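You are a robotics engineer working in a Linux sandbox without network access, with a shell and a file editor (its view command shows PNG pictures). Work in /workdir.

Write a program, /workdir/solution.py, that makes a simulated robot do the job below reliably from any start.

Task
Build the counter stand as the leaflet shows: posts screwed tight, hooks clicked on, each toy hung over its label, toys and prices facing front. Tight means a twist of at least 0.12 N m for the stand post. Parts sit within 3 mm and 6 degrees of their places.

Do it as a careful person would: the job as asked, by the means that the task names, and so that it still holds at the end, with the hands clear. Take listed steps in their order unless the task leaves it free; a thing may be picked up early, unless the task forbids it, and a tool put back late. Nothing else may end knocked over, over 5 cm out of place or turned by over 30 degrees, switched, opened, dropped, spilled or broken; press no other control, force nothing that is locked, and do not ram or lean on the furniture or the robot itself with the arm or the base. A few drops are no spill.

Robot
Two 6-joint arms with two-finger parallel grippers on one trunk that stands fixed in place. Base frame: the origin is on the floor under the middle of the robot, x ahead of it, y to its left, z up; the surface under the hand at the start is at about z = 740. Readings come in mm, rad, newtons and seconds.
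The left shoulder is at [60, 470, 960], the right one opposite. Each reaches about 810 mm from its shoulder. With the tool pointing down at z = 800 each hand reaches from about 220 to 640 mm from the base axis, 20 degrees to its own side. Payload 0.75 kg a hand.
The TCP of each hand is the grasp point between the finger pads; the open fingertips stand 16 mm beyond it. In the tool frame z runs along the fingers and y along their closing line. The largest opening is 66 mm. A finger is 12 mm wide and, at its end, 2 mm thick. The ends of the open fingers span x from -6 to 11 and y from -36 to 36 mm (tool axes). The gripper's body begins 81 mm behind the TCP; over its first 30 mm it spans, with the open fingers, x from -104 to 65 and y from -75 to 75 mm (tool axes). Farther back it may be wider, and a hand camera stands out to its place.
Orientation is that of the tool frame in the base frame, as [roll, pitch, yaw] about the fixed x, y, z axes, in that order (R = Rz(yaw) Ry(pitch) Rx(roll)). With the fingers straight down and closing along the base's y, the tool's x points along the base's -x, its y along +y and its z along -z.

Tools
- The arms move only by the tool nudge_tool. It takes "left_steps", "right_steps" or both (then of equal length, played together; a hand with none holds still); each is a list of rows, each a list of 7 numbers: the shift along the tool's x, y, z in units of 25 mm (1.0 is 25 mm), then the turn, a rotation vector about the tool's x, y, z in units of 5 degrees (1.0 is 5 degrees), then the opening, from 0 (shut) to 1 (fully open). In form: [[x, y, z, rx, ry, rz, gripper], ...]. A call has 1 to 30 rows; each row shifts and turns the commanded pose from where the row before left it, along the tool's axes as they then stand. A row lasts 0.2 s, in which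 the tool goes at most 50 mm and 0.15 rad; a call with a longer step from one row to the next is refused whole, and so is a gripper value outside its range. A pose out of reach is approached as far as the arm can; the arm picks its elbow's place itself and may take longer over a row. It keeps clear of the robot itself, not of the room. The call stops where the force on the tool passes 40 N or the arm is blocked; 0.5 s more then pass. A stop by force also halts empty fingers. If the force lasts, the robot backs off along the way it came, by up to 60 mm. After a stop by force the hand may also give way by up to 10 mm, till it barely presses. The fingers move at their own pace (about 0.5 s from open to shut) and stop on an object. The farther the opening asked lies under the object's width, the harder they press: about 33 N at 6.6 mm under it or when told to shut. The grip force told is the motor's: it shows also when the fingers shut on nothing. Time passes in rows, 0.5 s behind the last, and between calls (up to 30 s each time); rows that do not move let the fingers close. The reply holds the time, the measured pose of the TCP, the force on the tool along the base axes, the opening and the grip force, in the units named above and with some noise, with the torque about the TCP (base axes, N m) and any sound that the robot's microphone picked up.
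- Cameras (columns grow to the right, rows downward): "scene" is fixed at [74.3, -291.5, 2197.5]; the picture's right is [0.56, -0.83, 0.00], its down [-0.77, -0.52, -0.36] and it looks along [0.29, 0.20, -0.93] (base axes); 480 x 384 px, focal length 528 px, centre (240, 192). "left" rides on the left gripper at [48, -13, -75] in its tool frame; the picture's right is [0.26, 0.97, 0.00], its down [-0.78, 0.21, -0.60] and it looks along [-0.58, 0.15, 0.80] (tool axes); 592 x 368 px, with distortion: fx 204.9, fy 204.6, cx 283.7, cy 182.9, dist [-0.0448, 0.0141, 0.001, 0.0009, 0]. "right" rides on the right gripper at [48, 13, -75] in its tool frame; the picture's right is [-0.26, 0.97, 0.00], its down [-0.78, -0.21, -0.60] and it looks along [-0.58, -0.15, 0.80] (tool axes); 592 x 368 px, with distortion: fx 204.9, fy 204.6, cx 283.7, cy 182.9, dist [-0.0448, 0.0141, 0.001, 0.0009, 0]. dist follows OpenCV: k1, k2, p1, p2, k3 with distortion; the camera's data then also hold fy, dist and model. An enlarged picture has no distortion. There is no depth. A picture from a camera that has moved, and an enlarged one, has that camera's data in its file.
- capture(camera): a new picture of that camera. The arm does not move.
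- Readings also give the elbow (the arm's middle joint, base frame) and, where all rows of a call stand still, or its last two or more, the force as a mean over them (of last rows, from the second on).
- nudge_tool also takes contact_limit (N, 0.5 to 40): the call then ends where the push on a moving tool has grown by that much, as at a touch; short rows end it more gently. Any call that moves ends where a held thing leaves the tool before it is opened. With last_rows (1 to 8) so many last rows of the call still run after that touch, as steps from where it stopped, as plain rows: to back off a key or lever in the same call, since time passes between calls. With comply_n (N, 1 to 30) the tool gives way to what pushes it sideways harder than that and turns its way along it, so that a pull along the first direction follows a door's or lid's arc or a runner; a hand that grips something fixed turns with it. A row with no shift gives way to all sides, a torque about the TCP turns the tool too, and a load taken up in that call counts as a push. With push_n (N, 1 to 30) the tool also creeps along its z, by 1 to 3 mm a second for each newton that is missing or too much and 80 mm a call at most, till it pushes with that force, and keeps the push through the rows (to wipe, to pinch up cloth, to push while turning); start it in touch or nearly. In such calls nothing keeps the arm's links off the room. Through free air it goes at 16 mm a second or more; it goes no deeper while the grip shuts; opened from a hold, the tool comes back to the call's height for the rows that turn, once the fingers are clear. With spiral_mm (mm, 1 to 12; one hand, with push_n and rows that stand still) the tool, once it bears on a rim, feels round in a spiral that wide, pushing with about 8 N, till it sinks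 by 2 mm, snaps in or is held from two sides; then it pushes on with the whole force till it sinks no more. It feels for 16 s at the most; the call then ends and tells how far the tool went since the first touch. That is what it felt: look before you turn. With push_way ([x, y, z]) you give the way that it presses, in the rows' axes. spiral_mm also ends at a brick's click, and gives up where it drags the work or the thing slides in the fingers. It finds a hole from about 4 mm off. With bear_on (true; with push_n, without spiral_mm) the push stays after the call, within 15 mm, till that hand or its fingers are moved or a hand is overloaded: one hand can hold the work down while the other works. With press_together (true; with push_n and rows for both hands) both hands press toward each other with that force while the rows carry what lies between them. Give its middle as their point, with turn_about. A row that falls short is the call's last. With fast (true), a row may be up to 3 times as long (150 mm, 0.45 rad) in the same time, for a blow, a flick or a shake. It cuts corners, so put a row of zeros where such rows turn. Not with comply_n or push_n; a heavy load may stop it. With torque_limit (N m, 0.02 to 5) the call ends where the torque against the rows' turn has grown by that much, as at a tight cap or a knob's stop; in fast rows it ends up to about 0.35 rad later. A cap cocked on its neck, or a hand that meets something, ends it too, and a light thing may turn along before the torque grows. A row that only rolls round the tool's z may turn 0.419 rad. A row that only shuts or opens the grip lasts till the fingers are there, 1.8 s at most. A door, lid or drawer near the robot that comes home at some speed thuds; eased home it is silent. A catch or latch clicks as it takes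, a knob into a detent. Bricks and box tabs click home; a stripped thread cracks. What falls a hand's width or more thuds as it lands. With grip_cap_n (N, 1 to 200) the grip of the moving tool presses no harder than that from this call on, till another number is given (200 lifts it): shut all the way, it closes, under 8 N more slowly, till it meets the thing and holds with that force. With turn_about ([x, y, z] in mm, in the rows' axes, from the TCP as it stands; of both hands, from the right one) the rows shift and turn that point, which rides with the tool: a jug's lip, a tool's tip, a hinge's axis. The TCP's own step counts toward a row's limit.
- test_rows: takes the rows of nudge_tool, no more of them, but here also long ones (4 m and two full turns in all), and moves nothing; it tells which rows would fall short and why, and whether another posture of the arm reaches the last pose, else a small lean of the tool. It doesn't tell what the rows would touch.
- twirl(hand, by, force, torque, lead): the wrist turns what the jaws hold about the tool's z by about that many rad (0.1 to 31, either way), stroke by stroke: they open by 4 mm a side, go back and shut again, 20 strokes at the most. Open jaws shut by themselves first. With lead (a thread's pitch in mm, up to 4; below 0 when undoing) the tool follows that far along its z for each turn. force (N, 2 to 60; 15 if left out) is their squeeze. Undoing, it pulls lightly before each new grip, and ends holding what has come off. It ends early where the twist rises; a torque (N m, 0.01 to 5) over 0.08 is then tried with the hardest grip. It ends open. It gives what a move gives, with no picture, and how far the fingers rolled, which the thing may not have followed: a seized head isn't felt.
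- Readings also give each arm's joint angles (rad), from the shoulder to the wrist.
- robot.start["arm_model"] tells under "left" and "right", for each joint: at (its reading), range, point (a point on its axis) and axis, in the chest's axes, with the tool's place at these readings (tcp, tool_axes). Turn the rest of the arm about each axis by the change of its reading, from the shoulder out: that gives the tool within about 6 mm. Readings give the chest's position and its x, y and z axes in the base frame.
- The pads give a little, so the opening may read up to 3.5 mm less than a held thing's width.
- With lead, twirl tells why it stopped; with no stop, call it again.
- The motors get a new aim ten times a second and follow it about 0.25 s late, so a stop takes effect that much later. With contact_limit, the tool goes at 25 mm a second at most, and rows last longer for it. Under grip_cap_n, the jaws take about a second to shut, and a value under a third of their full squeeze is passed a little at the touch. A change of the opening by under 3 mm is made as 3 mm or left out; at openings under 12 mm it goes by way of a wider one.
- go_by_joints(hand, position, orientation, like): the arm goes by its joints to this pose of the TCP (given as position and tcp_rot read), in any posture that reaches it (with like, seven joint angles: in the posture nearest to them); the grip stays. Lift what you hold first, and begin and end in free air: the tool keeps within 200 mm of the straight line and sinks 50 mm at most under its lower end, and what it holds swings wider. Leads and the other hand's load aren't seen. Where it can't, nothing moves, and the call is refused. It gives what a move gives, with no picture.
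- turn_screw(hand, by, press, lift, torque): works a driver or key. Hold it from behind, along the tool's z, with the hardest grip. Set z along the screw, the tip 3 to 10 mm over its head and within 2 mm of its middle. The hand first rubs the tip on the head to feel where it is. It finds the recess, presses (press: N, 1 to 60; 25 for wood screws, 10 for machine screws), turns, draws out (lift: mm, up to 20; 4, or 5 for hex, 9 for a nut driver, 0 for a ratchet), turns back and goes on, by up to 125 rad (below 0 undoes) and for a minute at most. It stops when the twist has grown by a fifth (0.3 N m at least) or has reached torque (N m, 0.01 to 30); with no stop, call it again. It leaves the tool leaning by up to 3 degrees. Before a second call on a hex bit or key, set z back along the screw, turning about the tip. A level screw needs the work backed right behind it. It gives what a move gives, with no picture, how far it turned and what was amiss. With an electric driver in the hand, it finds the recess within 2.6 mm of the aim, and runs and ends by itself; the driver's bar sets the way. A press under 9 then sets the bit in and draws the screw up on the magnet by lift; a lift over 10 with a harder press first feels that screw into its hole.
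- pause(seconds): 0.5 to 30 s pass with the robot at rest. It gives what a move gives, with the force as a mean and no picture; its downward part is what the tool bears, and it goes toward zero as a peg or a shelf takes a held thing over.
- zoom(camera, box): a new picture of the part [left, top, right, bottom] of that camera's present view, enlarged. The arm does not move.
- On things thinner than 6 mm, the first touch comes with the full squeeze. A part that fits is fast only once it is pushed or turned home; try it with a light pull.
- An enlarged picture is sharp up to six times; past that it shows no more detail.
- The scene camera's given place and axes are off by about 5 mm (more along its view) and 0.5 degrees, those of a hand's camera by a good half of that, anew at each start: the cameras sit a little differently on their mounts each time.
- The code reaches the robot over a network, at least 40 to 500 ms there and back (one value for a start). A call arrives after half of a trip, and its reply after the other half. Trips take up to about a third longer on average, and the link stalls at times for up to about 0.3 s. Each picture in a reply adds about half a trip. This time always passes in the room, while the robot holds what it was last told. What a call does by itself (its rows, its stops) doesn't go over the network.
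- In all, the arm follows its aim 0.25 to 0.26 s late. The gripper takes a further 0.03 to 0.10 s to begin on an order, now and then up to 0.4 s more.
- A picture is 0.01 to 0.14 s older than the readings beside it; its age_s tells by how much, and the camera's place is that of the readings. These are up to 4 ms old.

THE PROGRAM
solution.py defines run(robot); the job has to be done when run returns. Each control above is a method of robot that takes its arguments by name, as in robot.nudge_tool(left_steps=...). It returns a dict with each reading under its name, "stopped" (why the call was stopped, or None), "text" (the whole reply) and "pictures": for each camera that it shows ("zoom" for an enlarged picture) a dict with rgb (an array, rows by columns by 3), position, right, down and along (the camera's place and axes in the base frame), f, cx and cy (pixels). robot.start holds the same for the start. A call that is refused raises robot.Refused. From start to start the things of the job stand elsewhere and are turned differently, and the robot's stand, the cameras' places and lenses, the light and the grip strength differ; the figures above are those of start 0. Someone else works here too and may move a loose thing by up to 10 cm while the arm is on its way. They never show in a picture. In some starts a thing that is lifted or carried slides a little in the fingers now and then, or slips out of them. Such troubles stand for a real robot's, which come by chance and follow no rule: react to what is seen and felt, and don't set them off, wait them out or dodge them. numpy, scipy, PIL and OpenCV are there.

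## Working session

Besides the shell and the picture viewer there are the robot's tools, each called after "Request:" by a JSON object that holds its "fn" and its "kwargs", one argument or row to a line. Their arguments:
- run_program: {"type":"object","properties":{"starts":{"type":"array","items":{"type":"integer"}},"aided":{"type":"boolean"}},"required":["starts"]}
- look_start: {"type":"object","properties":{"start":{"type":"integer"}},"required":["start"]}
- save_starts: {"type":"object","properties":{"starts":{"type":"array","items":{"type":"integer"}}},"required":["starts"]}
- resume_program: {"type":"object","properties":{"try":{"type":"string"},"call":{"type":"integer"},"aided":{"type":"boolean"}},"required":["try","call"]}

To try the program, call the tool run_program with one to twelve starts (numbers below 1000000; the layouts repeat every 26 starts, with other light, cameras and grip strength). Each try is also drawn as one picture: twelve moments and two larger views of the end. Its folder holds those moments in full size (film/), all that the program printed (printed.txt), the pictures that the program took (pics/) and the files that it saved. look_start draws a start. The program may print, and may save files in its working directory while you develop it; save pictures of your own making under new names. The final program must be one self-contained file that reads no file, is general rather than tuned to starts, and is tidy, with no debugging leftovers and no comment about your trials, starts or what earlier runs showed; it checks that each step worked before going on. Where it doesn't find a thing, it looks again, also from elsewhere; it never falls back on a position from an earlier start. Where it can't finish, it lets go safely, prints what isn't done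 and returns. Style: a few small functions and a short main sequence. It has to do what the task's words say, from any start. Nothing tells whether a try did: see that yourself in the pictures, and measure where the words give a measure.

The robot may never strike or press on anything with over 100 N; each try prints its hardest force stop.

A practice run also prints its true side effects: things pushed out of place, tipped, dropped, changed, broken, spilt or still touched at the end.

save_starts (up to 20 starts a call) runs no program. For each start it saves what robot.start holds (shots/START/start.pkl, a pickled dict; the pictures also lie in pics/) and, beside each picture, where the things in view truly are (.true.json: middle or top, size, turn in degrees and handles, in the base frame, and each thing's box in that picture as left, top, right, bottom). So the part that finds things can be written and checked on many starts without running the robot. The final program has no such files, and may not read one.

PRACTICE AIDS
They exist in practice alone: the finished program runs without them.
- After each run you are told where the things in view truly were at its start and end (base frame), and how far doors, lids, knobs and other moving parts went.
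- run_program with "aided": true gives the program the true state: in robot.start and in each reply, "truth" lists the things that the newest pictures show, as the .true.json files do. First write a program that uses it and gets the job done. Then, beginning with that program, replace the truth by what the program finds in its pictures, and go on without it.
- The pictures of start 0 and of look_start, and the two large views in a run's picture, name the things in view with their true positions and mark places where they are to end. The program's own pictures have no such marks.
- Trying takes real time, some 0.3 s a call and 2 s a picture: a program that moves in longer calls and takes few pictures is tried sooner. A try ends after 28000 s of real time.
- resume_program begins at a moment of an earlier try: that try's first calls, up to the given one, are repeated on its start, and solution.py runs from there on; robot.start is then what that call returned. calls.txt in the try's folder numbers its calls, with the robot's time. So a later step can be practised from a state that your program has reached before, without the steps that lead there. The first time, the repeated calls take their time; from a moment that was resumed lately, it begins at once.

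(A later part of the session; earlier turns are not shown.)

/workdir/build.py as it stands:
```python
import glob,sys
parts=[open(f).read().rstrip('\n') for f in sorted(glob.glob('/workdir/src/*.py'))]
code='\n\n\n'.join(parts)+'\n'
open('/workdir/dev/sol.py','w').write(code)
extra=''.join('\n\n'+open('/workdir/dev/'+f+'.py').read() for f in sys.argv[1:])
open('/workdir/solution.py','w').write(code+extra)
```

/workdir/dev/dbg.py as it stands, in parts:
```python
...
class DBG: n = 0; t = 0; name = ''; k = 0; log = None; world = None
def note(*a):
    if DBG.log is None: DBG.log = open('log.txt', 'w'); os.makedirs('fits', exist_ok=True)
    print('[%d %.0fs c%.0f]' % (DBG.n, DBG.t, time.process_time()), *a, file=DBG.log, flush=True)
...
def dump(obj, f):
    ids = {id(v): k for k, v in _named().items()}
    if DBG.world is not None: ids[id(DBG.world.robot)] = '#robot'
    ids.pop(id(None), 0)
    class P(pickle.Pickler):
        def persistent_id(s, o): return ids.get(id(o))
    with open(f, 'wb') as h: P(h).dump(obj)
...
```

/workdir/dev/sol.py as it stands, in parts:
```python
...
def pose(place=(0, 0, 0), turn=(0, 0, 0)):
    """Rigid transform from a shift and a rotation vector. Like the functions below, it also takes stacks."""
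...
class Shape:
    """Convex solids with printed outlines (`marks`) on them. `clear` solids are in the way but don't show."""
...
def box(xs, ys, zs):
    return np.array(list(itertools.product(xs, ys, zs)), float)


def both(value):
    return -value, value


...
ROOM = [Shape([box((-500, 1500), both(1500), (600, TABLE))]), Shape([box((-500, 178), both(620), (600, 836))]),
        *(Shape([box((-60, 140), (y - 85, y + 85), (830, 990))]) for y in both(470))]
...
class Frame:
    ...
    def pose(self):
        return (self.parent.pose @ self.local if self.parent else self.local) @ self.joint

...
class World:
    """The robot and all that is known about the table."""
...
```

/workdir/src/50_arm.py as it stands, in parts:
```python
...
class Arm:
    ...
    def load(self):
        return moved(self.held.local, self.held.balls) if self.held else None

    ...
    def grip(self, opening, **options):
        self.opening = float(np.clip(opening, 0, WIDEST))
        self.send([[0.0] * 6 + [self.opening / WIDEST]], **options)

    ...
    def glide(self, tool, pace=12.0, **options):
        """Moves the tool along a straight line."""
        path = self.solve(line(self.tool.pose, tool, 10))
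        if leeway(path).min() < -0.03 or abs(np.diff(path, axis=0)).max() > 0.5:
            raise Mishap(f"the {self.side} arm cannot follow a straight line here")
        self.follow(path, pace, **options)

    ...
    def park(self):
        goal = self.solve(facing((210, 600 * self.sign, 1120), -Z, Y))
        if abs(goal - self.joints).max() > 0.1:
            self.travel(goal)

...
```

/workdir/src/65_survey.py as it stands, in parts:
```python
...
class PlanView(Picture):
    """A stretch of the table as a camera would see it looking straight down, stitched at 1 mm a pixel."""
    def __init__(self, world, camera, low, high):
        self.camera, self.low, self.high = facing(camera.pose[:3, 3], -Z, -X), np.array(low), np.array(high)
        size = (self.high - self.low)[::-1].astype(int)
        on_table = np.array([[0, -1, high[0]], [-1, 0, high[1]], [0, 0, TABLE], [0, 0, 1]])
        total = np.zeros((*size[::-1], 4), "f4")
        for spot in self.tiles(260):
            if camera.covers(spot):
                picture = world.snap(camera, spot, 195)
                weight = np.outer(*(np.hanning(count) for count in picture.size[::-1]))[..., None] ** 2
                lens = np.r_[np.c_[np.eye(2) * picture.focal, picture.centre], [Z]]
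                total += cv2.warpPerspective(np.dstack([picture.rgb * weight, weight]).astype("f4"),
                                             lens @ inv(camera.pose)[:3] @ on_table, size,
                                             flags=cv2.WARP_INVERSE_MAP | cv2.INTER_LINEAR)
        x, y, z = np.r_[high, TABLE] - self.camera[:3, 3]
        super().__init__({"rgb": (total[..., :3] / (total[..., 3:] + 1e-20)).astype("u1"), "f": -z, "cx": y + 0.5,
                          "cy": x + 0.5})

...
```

```bash
cd /workdir; cat truthlib.py; cat dev/e7.py dev/metro.py dev/fake.py; cat lg mont.py; ls; ls runs/027_start0; df -h /workdir | tail -1
```

```text
import json
def things(s):
    th={}
    for c in ['scene','left','right']:
        for t in json.load(open(f'/workdir/shots/{s}/pics/000_{c}.true.json'))['things']:
            th[(t['name'],tuple(t['centre']))]=t
    return [th[k] for k in sorted(th)]
def run(robot):
    import re; start = int(re.search(r'start(\d+)', os.getcwd())[1]); sys.path.insert(0, '/workdir'); from truthlib import things
    w = World(robot); t = [t for t in things(start % 26) if 'base' in t['name']][0]
    base = Body(w.belief, 'base', BASE); base.put(None, pose((*t['centre'][:2], 740), t['yaw'] * DEG * Z), scatter((3, 3, .1), (.03, .03, 1))); base.known = True; w.bodies.append(base)
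    ROOM.append(Shape([box((180, 1100), both(900), (700, 1010))]))
    def save(c, n, lo, hi):
        p = PlanView(w, c, lo, hi); cv2.imwrite(n + '.png', p.rgb[..., ::-1]); p.light = None; dump((p, w.screens(c, base)), n + '.pkl')
    for a in w.arms: a.glide(pose(max(1100 - a.tool.pose[2, 3], 20) * Z) @ a.tool.pose, free=False)
    for a in w.arms: a.park(); a.grip(0); note('GRIP', DBG.reply[a.side + '_gripper_force']); a.grip(66)
    w.look(w.scene, base.middle, 200, base); save(w.scene, 'ms', (170, -780), (950, 780))
    for a in w.arms:
        for k, way in enumerate([(-.3, .4, 1), (-.7, .1, 1), (-.3, .8, 1), (0, 0.2, 1)]):
            w.view(a, apply(base.pose, box(both(100), both(40), [30])), np.multiply(way, [1, a.sign, 1]), 450); w.look(a.camera, base.middle, 230, base)
        for k, y in enumerate((420, 120)):
            c = np.array([520, y * a.sign, 740]); w.view(a, c[None], (-.3, 0, 1), 430); save(a.camera, 'm' + a.side[0] + str(k), c[:2] - (350, 380), c[:2] + (390, 380))
        a.park()
    import resource; note('MEM', resource.getrusage(0).ru_maxrss)
import sys; sys.path.insert(0,'/workdir')
from solution import *
def load(fs): return [undump(f) for f in fs]
def back(s,u,z):
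    p,C=s[:2]; d=C[:3,:3]@np.r_[(np.array(u)-p.centre)/p.focal,1]; return C[:3,3]+d*(z-C[2,3])/d[2]
def score(shots,make,x,sig):
    sh,T=make(*x); tot=0
    for p,C,_,tools in shots:
        scr=[(s,inv(C)@P) for t in tools for s,P in hand_shapes(t,66)[1:]]
        P=inv(C)@T; pts,ways=p.outline(sh,P,scr,300)
        if len(pts)<5: continue
        px=p.project(apply(P,pts)); n=unit(p.project(apply(P,pts+.1*ways))-px)[:,::-1]*[1,-1]
        o,s=p.nearest_edges(px,n,int(2*sig+1)); tot+=np.mean(np.minimum(2*s,1)/(1+(o/sig)**2))
    return tot/len(shots)
def opt(shots,make,x,steps,n=500):
    x=np.array(x,float); steps=np.array(steps,float)
    for sig in (2,1):
        b=score(shots,make,x,sig)
        for i in range(n):
            y=x+steps*sig/2*RANDOM.normal(0,1,len(x))*(RANDOM.random(len(x))<.25); s=score(shots,make,y,sig)
            if s>b: b,x=s,y
        print(sig,round(b,2),x.round(1))
    sh,T=make(*x); return np.hstack([draw(p,[(sh,inv(C)@T,(0,255,0))]) for p,C,*_ in shots])
import pickle,numpy as np,sys,os
sys.path.insert(0,'/workdir')
import solution as S
class Fake:
    Refused=KeyError
    def __init__(s,n):
        s.start=pickle.load(open(f'/workdir/shots/{n}/start.pkl','rb'));s.r=dict(s.start)
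    def T(s,k): return S.pose(s.r[k+'_position'],S.Rotation.from_euler('xyz',s.r[k+'_tcp_rot']).as_rotvec())
    def set(s,k,T): s.r[k+'_position']=T[:3,3];s.r[k+'_tcp_rot']=S.Rotation.from_matrix(T[:3,:3]).as_euler('xyz');return s.r
    def nudge_tool(s,**a):
        for k in('left','right'):
            T=s.T(k)
            for r in a.get(k+'_steps',[]):
                r=np.array(r);assert S.norm(r[:3])<=2 and S.norm(r[3:6])*5*S.DEG<=.15,r
                T=T@S.pose(r[:3]*25,r[3:6]*5*S.DEG);s.r[k+'_width']=r[6]*66
            s.set(k,T)
        return s.r
    def go_by_joints(s,hand,position,orientation,like): s.r[hand+'_position']=position;s.r[hand+'_tcp_rot']=orientation;return s.r
    def zoom(s,camera,box):
        p=dict(s.start['pictures'][camera])
        if camera!='scene':
            T=s.T(camera)@[a for a in S.DBG.world.arms if a.side==camera][0].camera.told
            p.update(right=T[:3,0],down=T[:3,1],along=T[:3,2],position=T[:3,3])
        return dict(text='',pictures=dict(zoom=p))
if __name__=='__main__':
    os.makedirs('/workdir/tmp/fake',exist_ok=True);os.chdir('/workdir/tmp/fake');S.run(Fake(5))
#!/bin/bash
# usage: lg RUN [regex] [width]
sed -E -e 's/ +/ /g; s/\[ /[/g; s/\. / /g; s/ \]/]/g; s/-0([] ])/0\1/g' /workdir/runs/$1*/log.txt | grep -E "${2:-.}" | cut -c1-${3:-170}
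import sys, cv2, numpy as np
def mont(files,out,cols,scale=1):
    ims=[cv2.imread(f) for f in files]
    h=max(i.shape[0] for i in ims); w=max(i.shape[1] for i in ims)
    rows=(len(ims)+cols-1)//cols
    M=np.zeros((rows*h,cols*w,3),np.uint8)
    for k,i in enumerate(ims):
        M[k//cols*h:k//cols*h+i.shape[0],k%cols*w:k%cols*w+i.shape[1]]=i
    if scale!=1: M=cv2.resize(M,None,fx=scale,fy=scale,interpolation=cv2.INTER_CUBIC if scale>1 else cv2.INTER_AREA)
    cv2.imwrite(out,M)
if __name__=='__main__':
    mont(sys.argv[4:],sys.argv[1],int(sys.argv[2]),float(sys.argv[3]))
__pycache__
build.py
dev
lg
mont.py
pics
runs
shots
solution.py
src
start0
tmp
truthlib.py
calls.txt
film
film.png
fits
log.txt
ml0.pkl
ml0.png
ml1.pkl
ml1.png
mr0.pkl
mr0.png
mr1.pkl
mr1.png
ms.pkl
ms.png
pics
printed.txt
solution.py
/dev/vda        252G  2.8G   79G   4% /
```

View /workdir/runs/027_start0/ms.png

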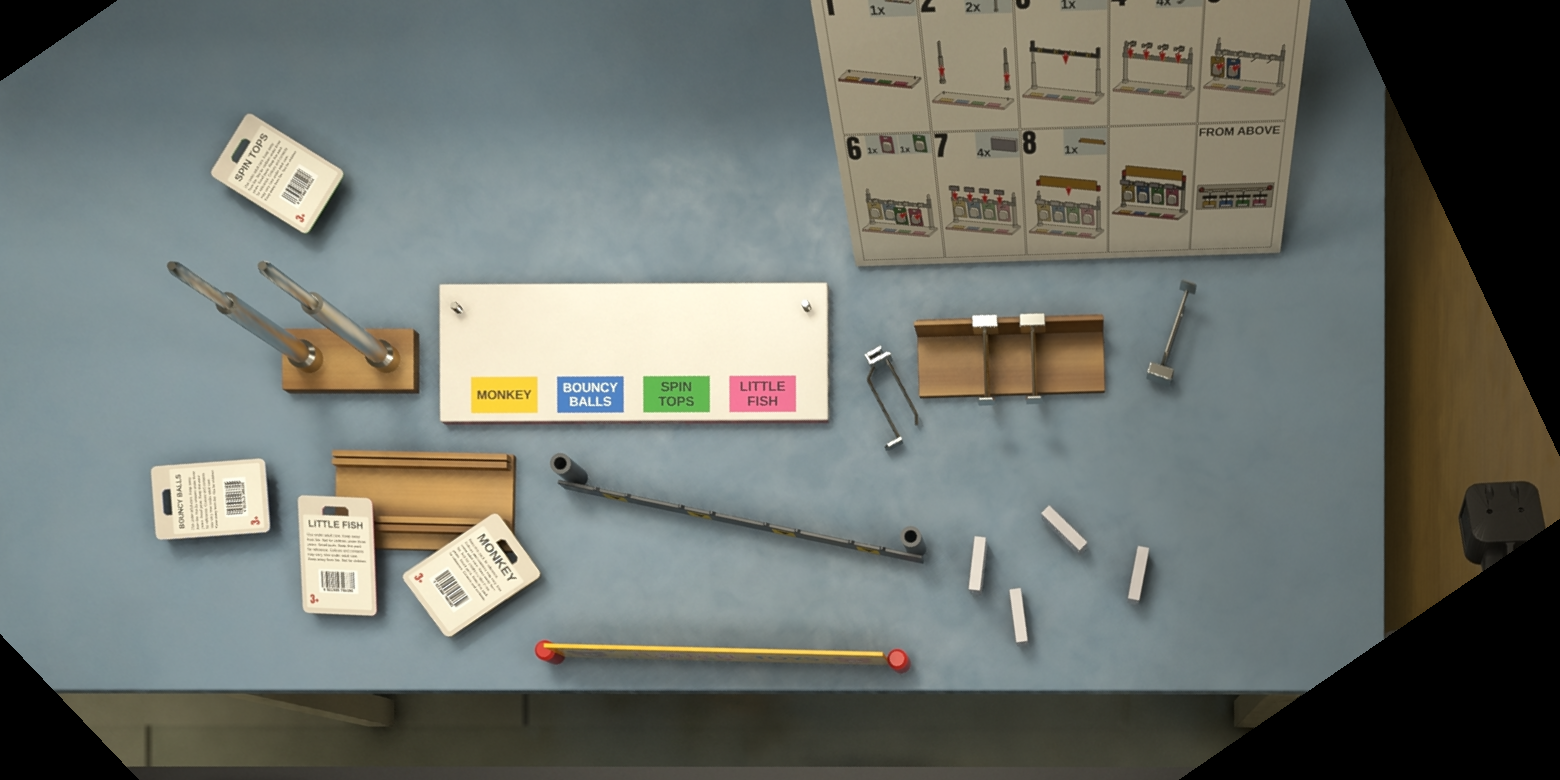

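```bash
cd /workdir && python mont.py tmp/a.png 2 1 runs/027_start25/ml0.png runs/027_start25/ml1.png runs/027_start25/mr1.png runs/027_start25/mr0.png; python mont.py tmp/b.png 1 0.8 runs/027_start25/ms.png runs/027_start22/ms.png; python - <<'E'
import pickle,numpy as np
for s in range(40):
    p=pickle.load(open(f'/workdir/shots/{s}/start.pkl','rb'))['pictures']['scene']; print(s,np.round(p['position']),np.round(p['along'],2),round(p['f']),p['rgb'].shape, end=' | ' if s%2==0 else '\n')
E
```

```text
0 [  74. -292. 2198.] [ 0.29  0.2  -0.93] 528 (384, 480, 3) | 1 [  63. -294. 2194.] [ 0.32  0.2  -0.93] 499 (384, 480, 3)
2 [  34. -631. 1548.] [ 0.5   0.56 -0.66] 397 (384, 480, 3) | 3 [ -54. -550. 2073.] [ 0.33  0.42 -0.85] 490 (384, 480, 3)
4 [  34.  170. 1901.] [ 0.39 -0.17 -0.91] 385 (384, 480, 3) | 5 [ 149.  -63. 1961.] [ 0.22  0.05 -0.97] 370 (384, 480, 3)
6 [  20.  -25. 2312.] [ 0.27  0.04 -0.96] 528 (384, 480, 3) | 7 [ 253.  276. 1831.] [ 0.14 -0.25 -0.96] 360 (384, 480, 3)
8 [ 170. -678. 1642.] [ 0.36  0.55 -0.76] 368 (384, 480, 3) | 9 [ 144. -548. 1699.] [ 0.36  0.45 -0.82] 336 (384, 480, 3)
10 [ 246. -215. 1916.] [ 0.21  0.25 -0.95] 362 (384, 480, 3) | 11 [  66. -197. 2255.] [ 0.27  0.16 -0.95] 528 (384, 480, 3)
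12 [  36.  236. 2263.] [ 0.24 -0.12 -0.96] 528 (384, 480, 3) | 13 [   5.  -73. 2290.] [ 0.25  0.05 -0.97] 528 (384, 480, 3)
14 [-100.  552. 1758.] [ 0.42 -0.41 -0.81] 373 (384, 480, 3) | 15 [  30. -238. 2200.] [ 0.33  0.21 -0.92] 528 (384, 480, 3)
16 [ 115.  485. 2208.] [ 0.21 -0.29 -0.93] 446 (384, 480, 3) | 17 [  41.  127. 2272.] [ 0.25 -0.01 -0.97] 497 (384, 480, 3)
18 [  35. -340. 1889.] [ 0.3   0.18 -0.94] 360 (384, 480, 3) | 19 [ -21. -345. 2232.] [ 0.32  0.22 -0.92] 524 (384, 480, 3)
20 [-170. -642. 1454.] [ 0.58  0.59 -0.56] 363 (384, 480, 3) | 21 [  27.  -72. 2271.] [ 0.29  0.02 -0.96] 517 (384, 480, 3)
22 [ -28. -310. 1722.] [ 0.55  0.32 -0.77] 407 (384, 480, 3) | 23 [ 210. -458. 1774.] [ 0.27  0.39 -0.88] 303 (384, 480, 3)
24 [ 152.  265. 1947.] [ 0.18 -0.13 -0.97] 331 (384, 480, 3) | 25 [-799. 1019. 2008.] [ 0.61 -0.47 -0.63] 528 (384, 480, 3)
26 [ 152.  223. 1903.] [ 0.28 -0.09 -0.96] 414 (384, 480, 3) | 27 [ 352. -645. 1662.] [ 0.18  0.61 -0.77] 360 (384, 480, 3)
28 [ 289. -859. 1946.] [ 0.2   0.6  -0.77] 508 (384, 480, 3) | 29 [-2.800e+01  1.000e+00  2.261e+03] [ 0.33  0.07 -0.94] 528 (384, 480, 3)
30 [  36.   92. 1908.] [ 0.33 -0.04 -0.94] 413 (384, 480, 3) | 31 [  24. -645. 1653.] [ 0.44  0.55 -0.71] 431 (384, 480, 3)
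32 [ -21.  -98. 2291.] [ 0.3   0.08 -0.95] 528 (384, 480, 3) | 33 [  34.  -76. 2187.] [ 0.26  0.06 -0.96] 528 (384, 480, 3)
34 [  41. -617. 1637.] [ 0.46  0.49 -0.74] 388 (384, 480, 3) | 35 [ 274. -196. 1916.] [ 0.2   0.14 -0.97] 320 (384, 480, 3)
36 [ 192.   75. 1938.] [ 0.19 -0.02 -0.98] 431 (384, 480, 3) | 37 [  69.  254. 1907.] [ 0.37 -0.15 -0.92] 436 (384, 480, 3)
38 [  63.  471. 2215.] [ 0.17 -0.29 -0.94] 404 (384, 480, 3) | 39 [  54. -292. 1897.] [ 0.26  0.26 -0.93] 325 (384, 480, 3)
```

View /workdir/tmp/a.png

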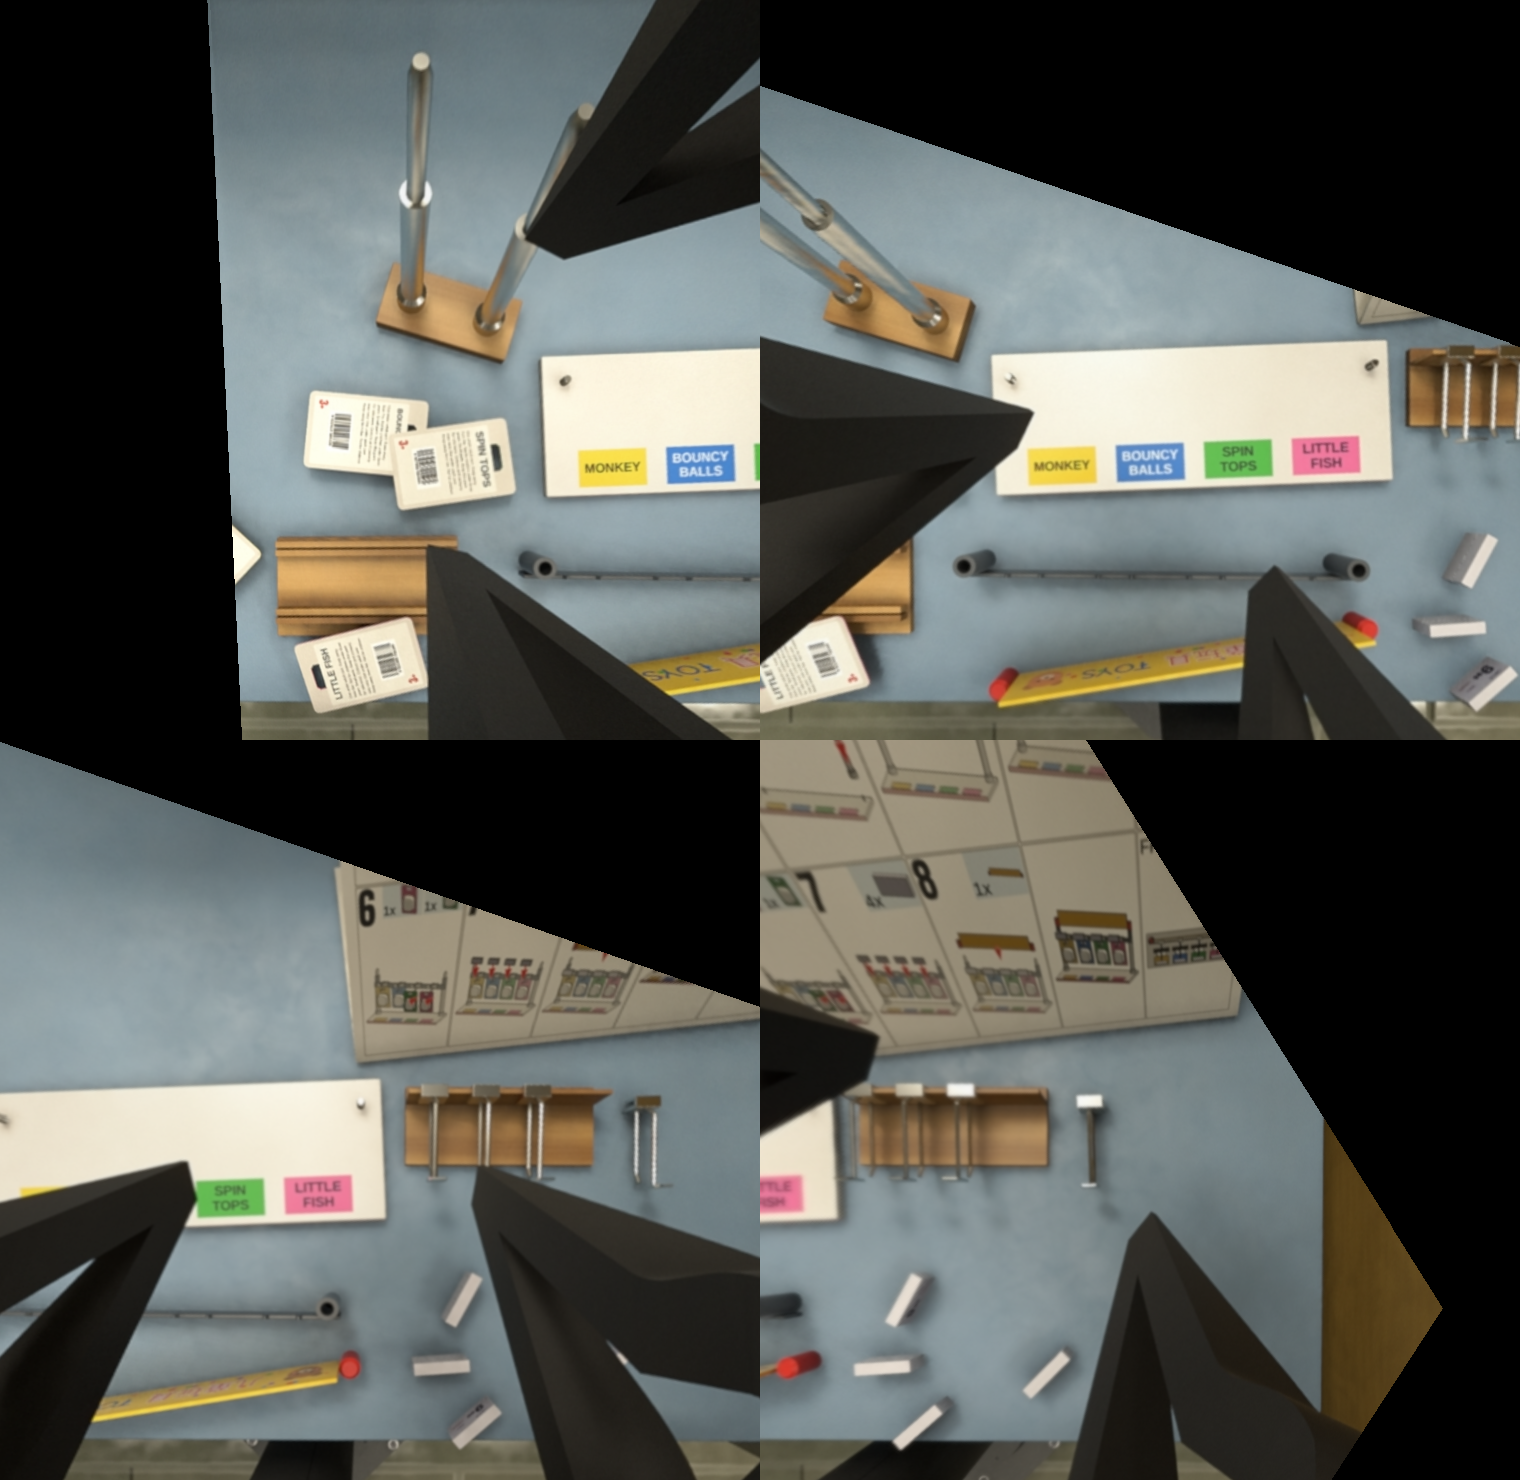

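View /workdir/tmp/b.png

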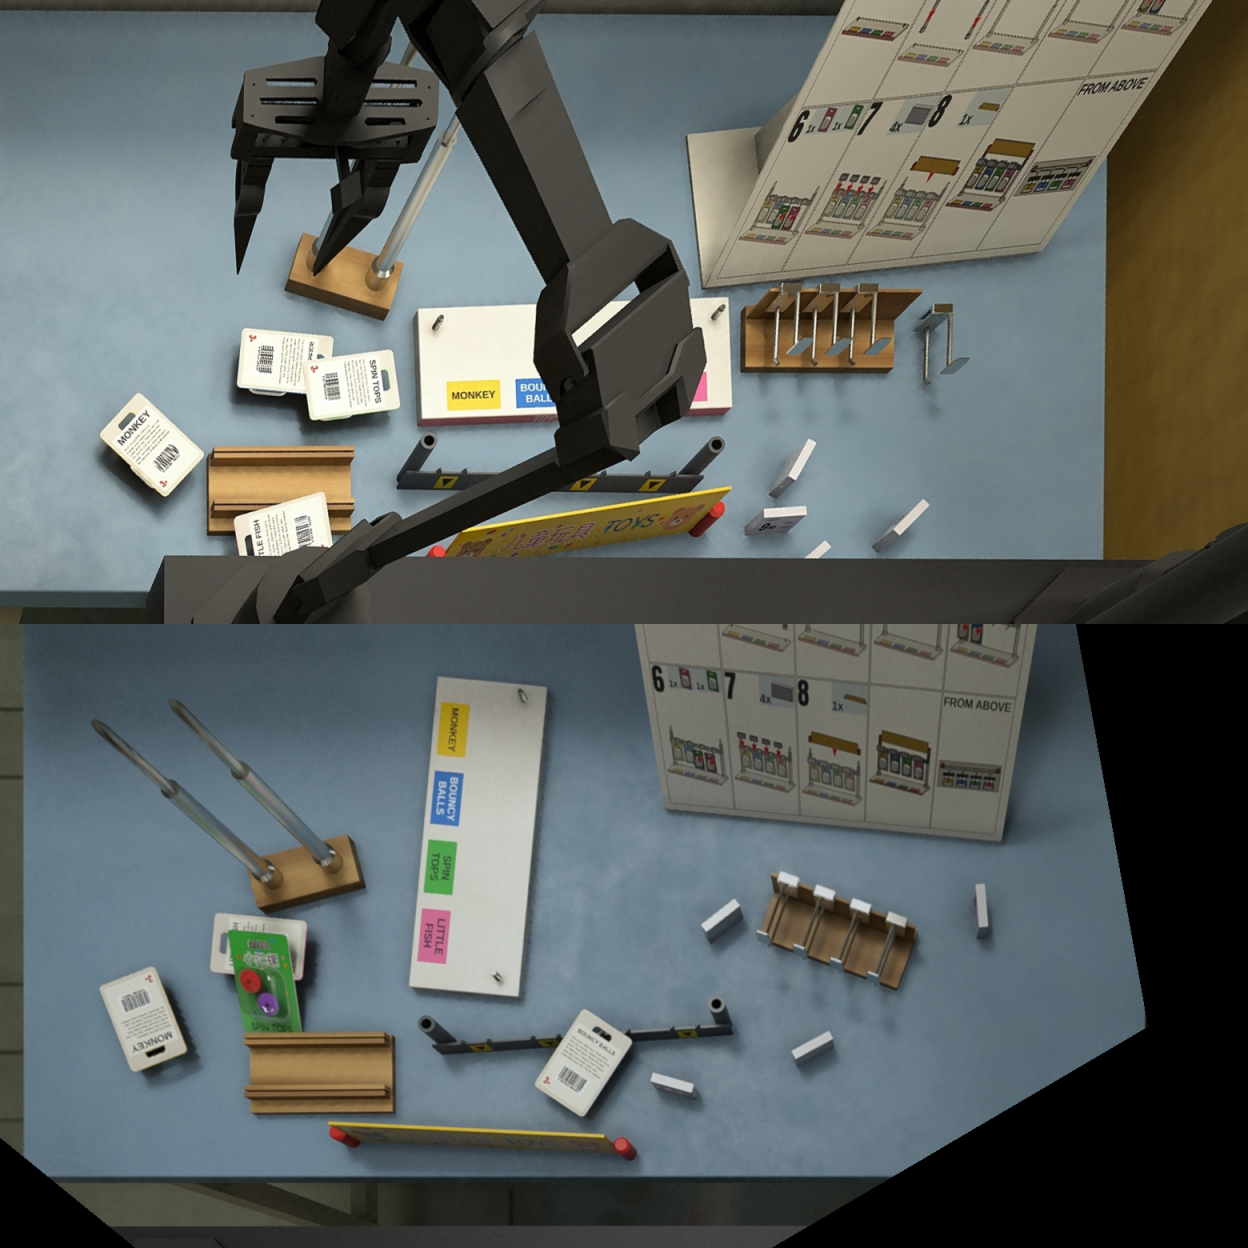

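```bash
cd /workdir && cat > dev/e8.py <<'E'
def run(robot):
    w = World(robot)
    ROOM.append(Shape([box((180, 1100), both(900), (700, 1010))]))
    for a in w.arms: a.glide(pose(max(1100 - a.tool.pose[2, 3], 20) * Z) @ a.tool.pose, free=False)
    for a in w.arms: a.park(); a.grip(0); note('GRIP', DBG.reply[a.side + '_gripper_force']); a.grip(66)
    p = PlanView(w, w.scene, (170, -780), (1100, 780)); cv2.imwrite('ms.png', p.rgb[..., ::-1]); p.light = None; dump((p, w), 'ms.pkl')
E
sed -i 's/self.tiles(260)/self.tiles(320)/; s/world.snap(camera, spot, 195)/world.snap(camera, spot, 230)/' src/65_survey.py; python build.py dbg x e8
```

```text
(no output)
```

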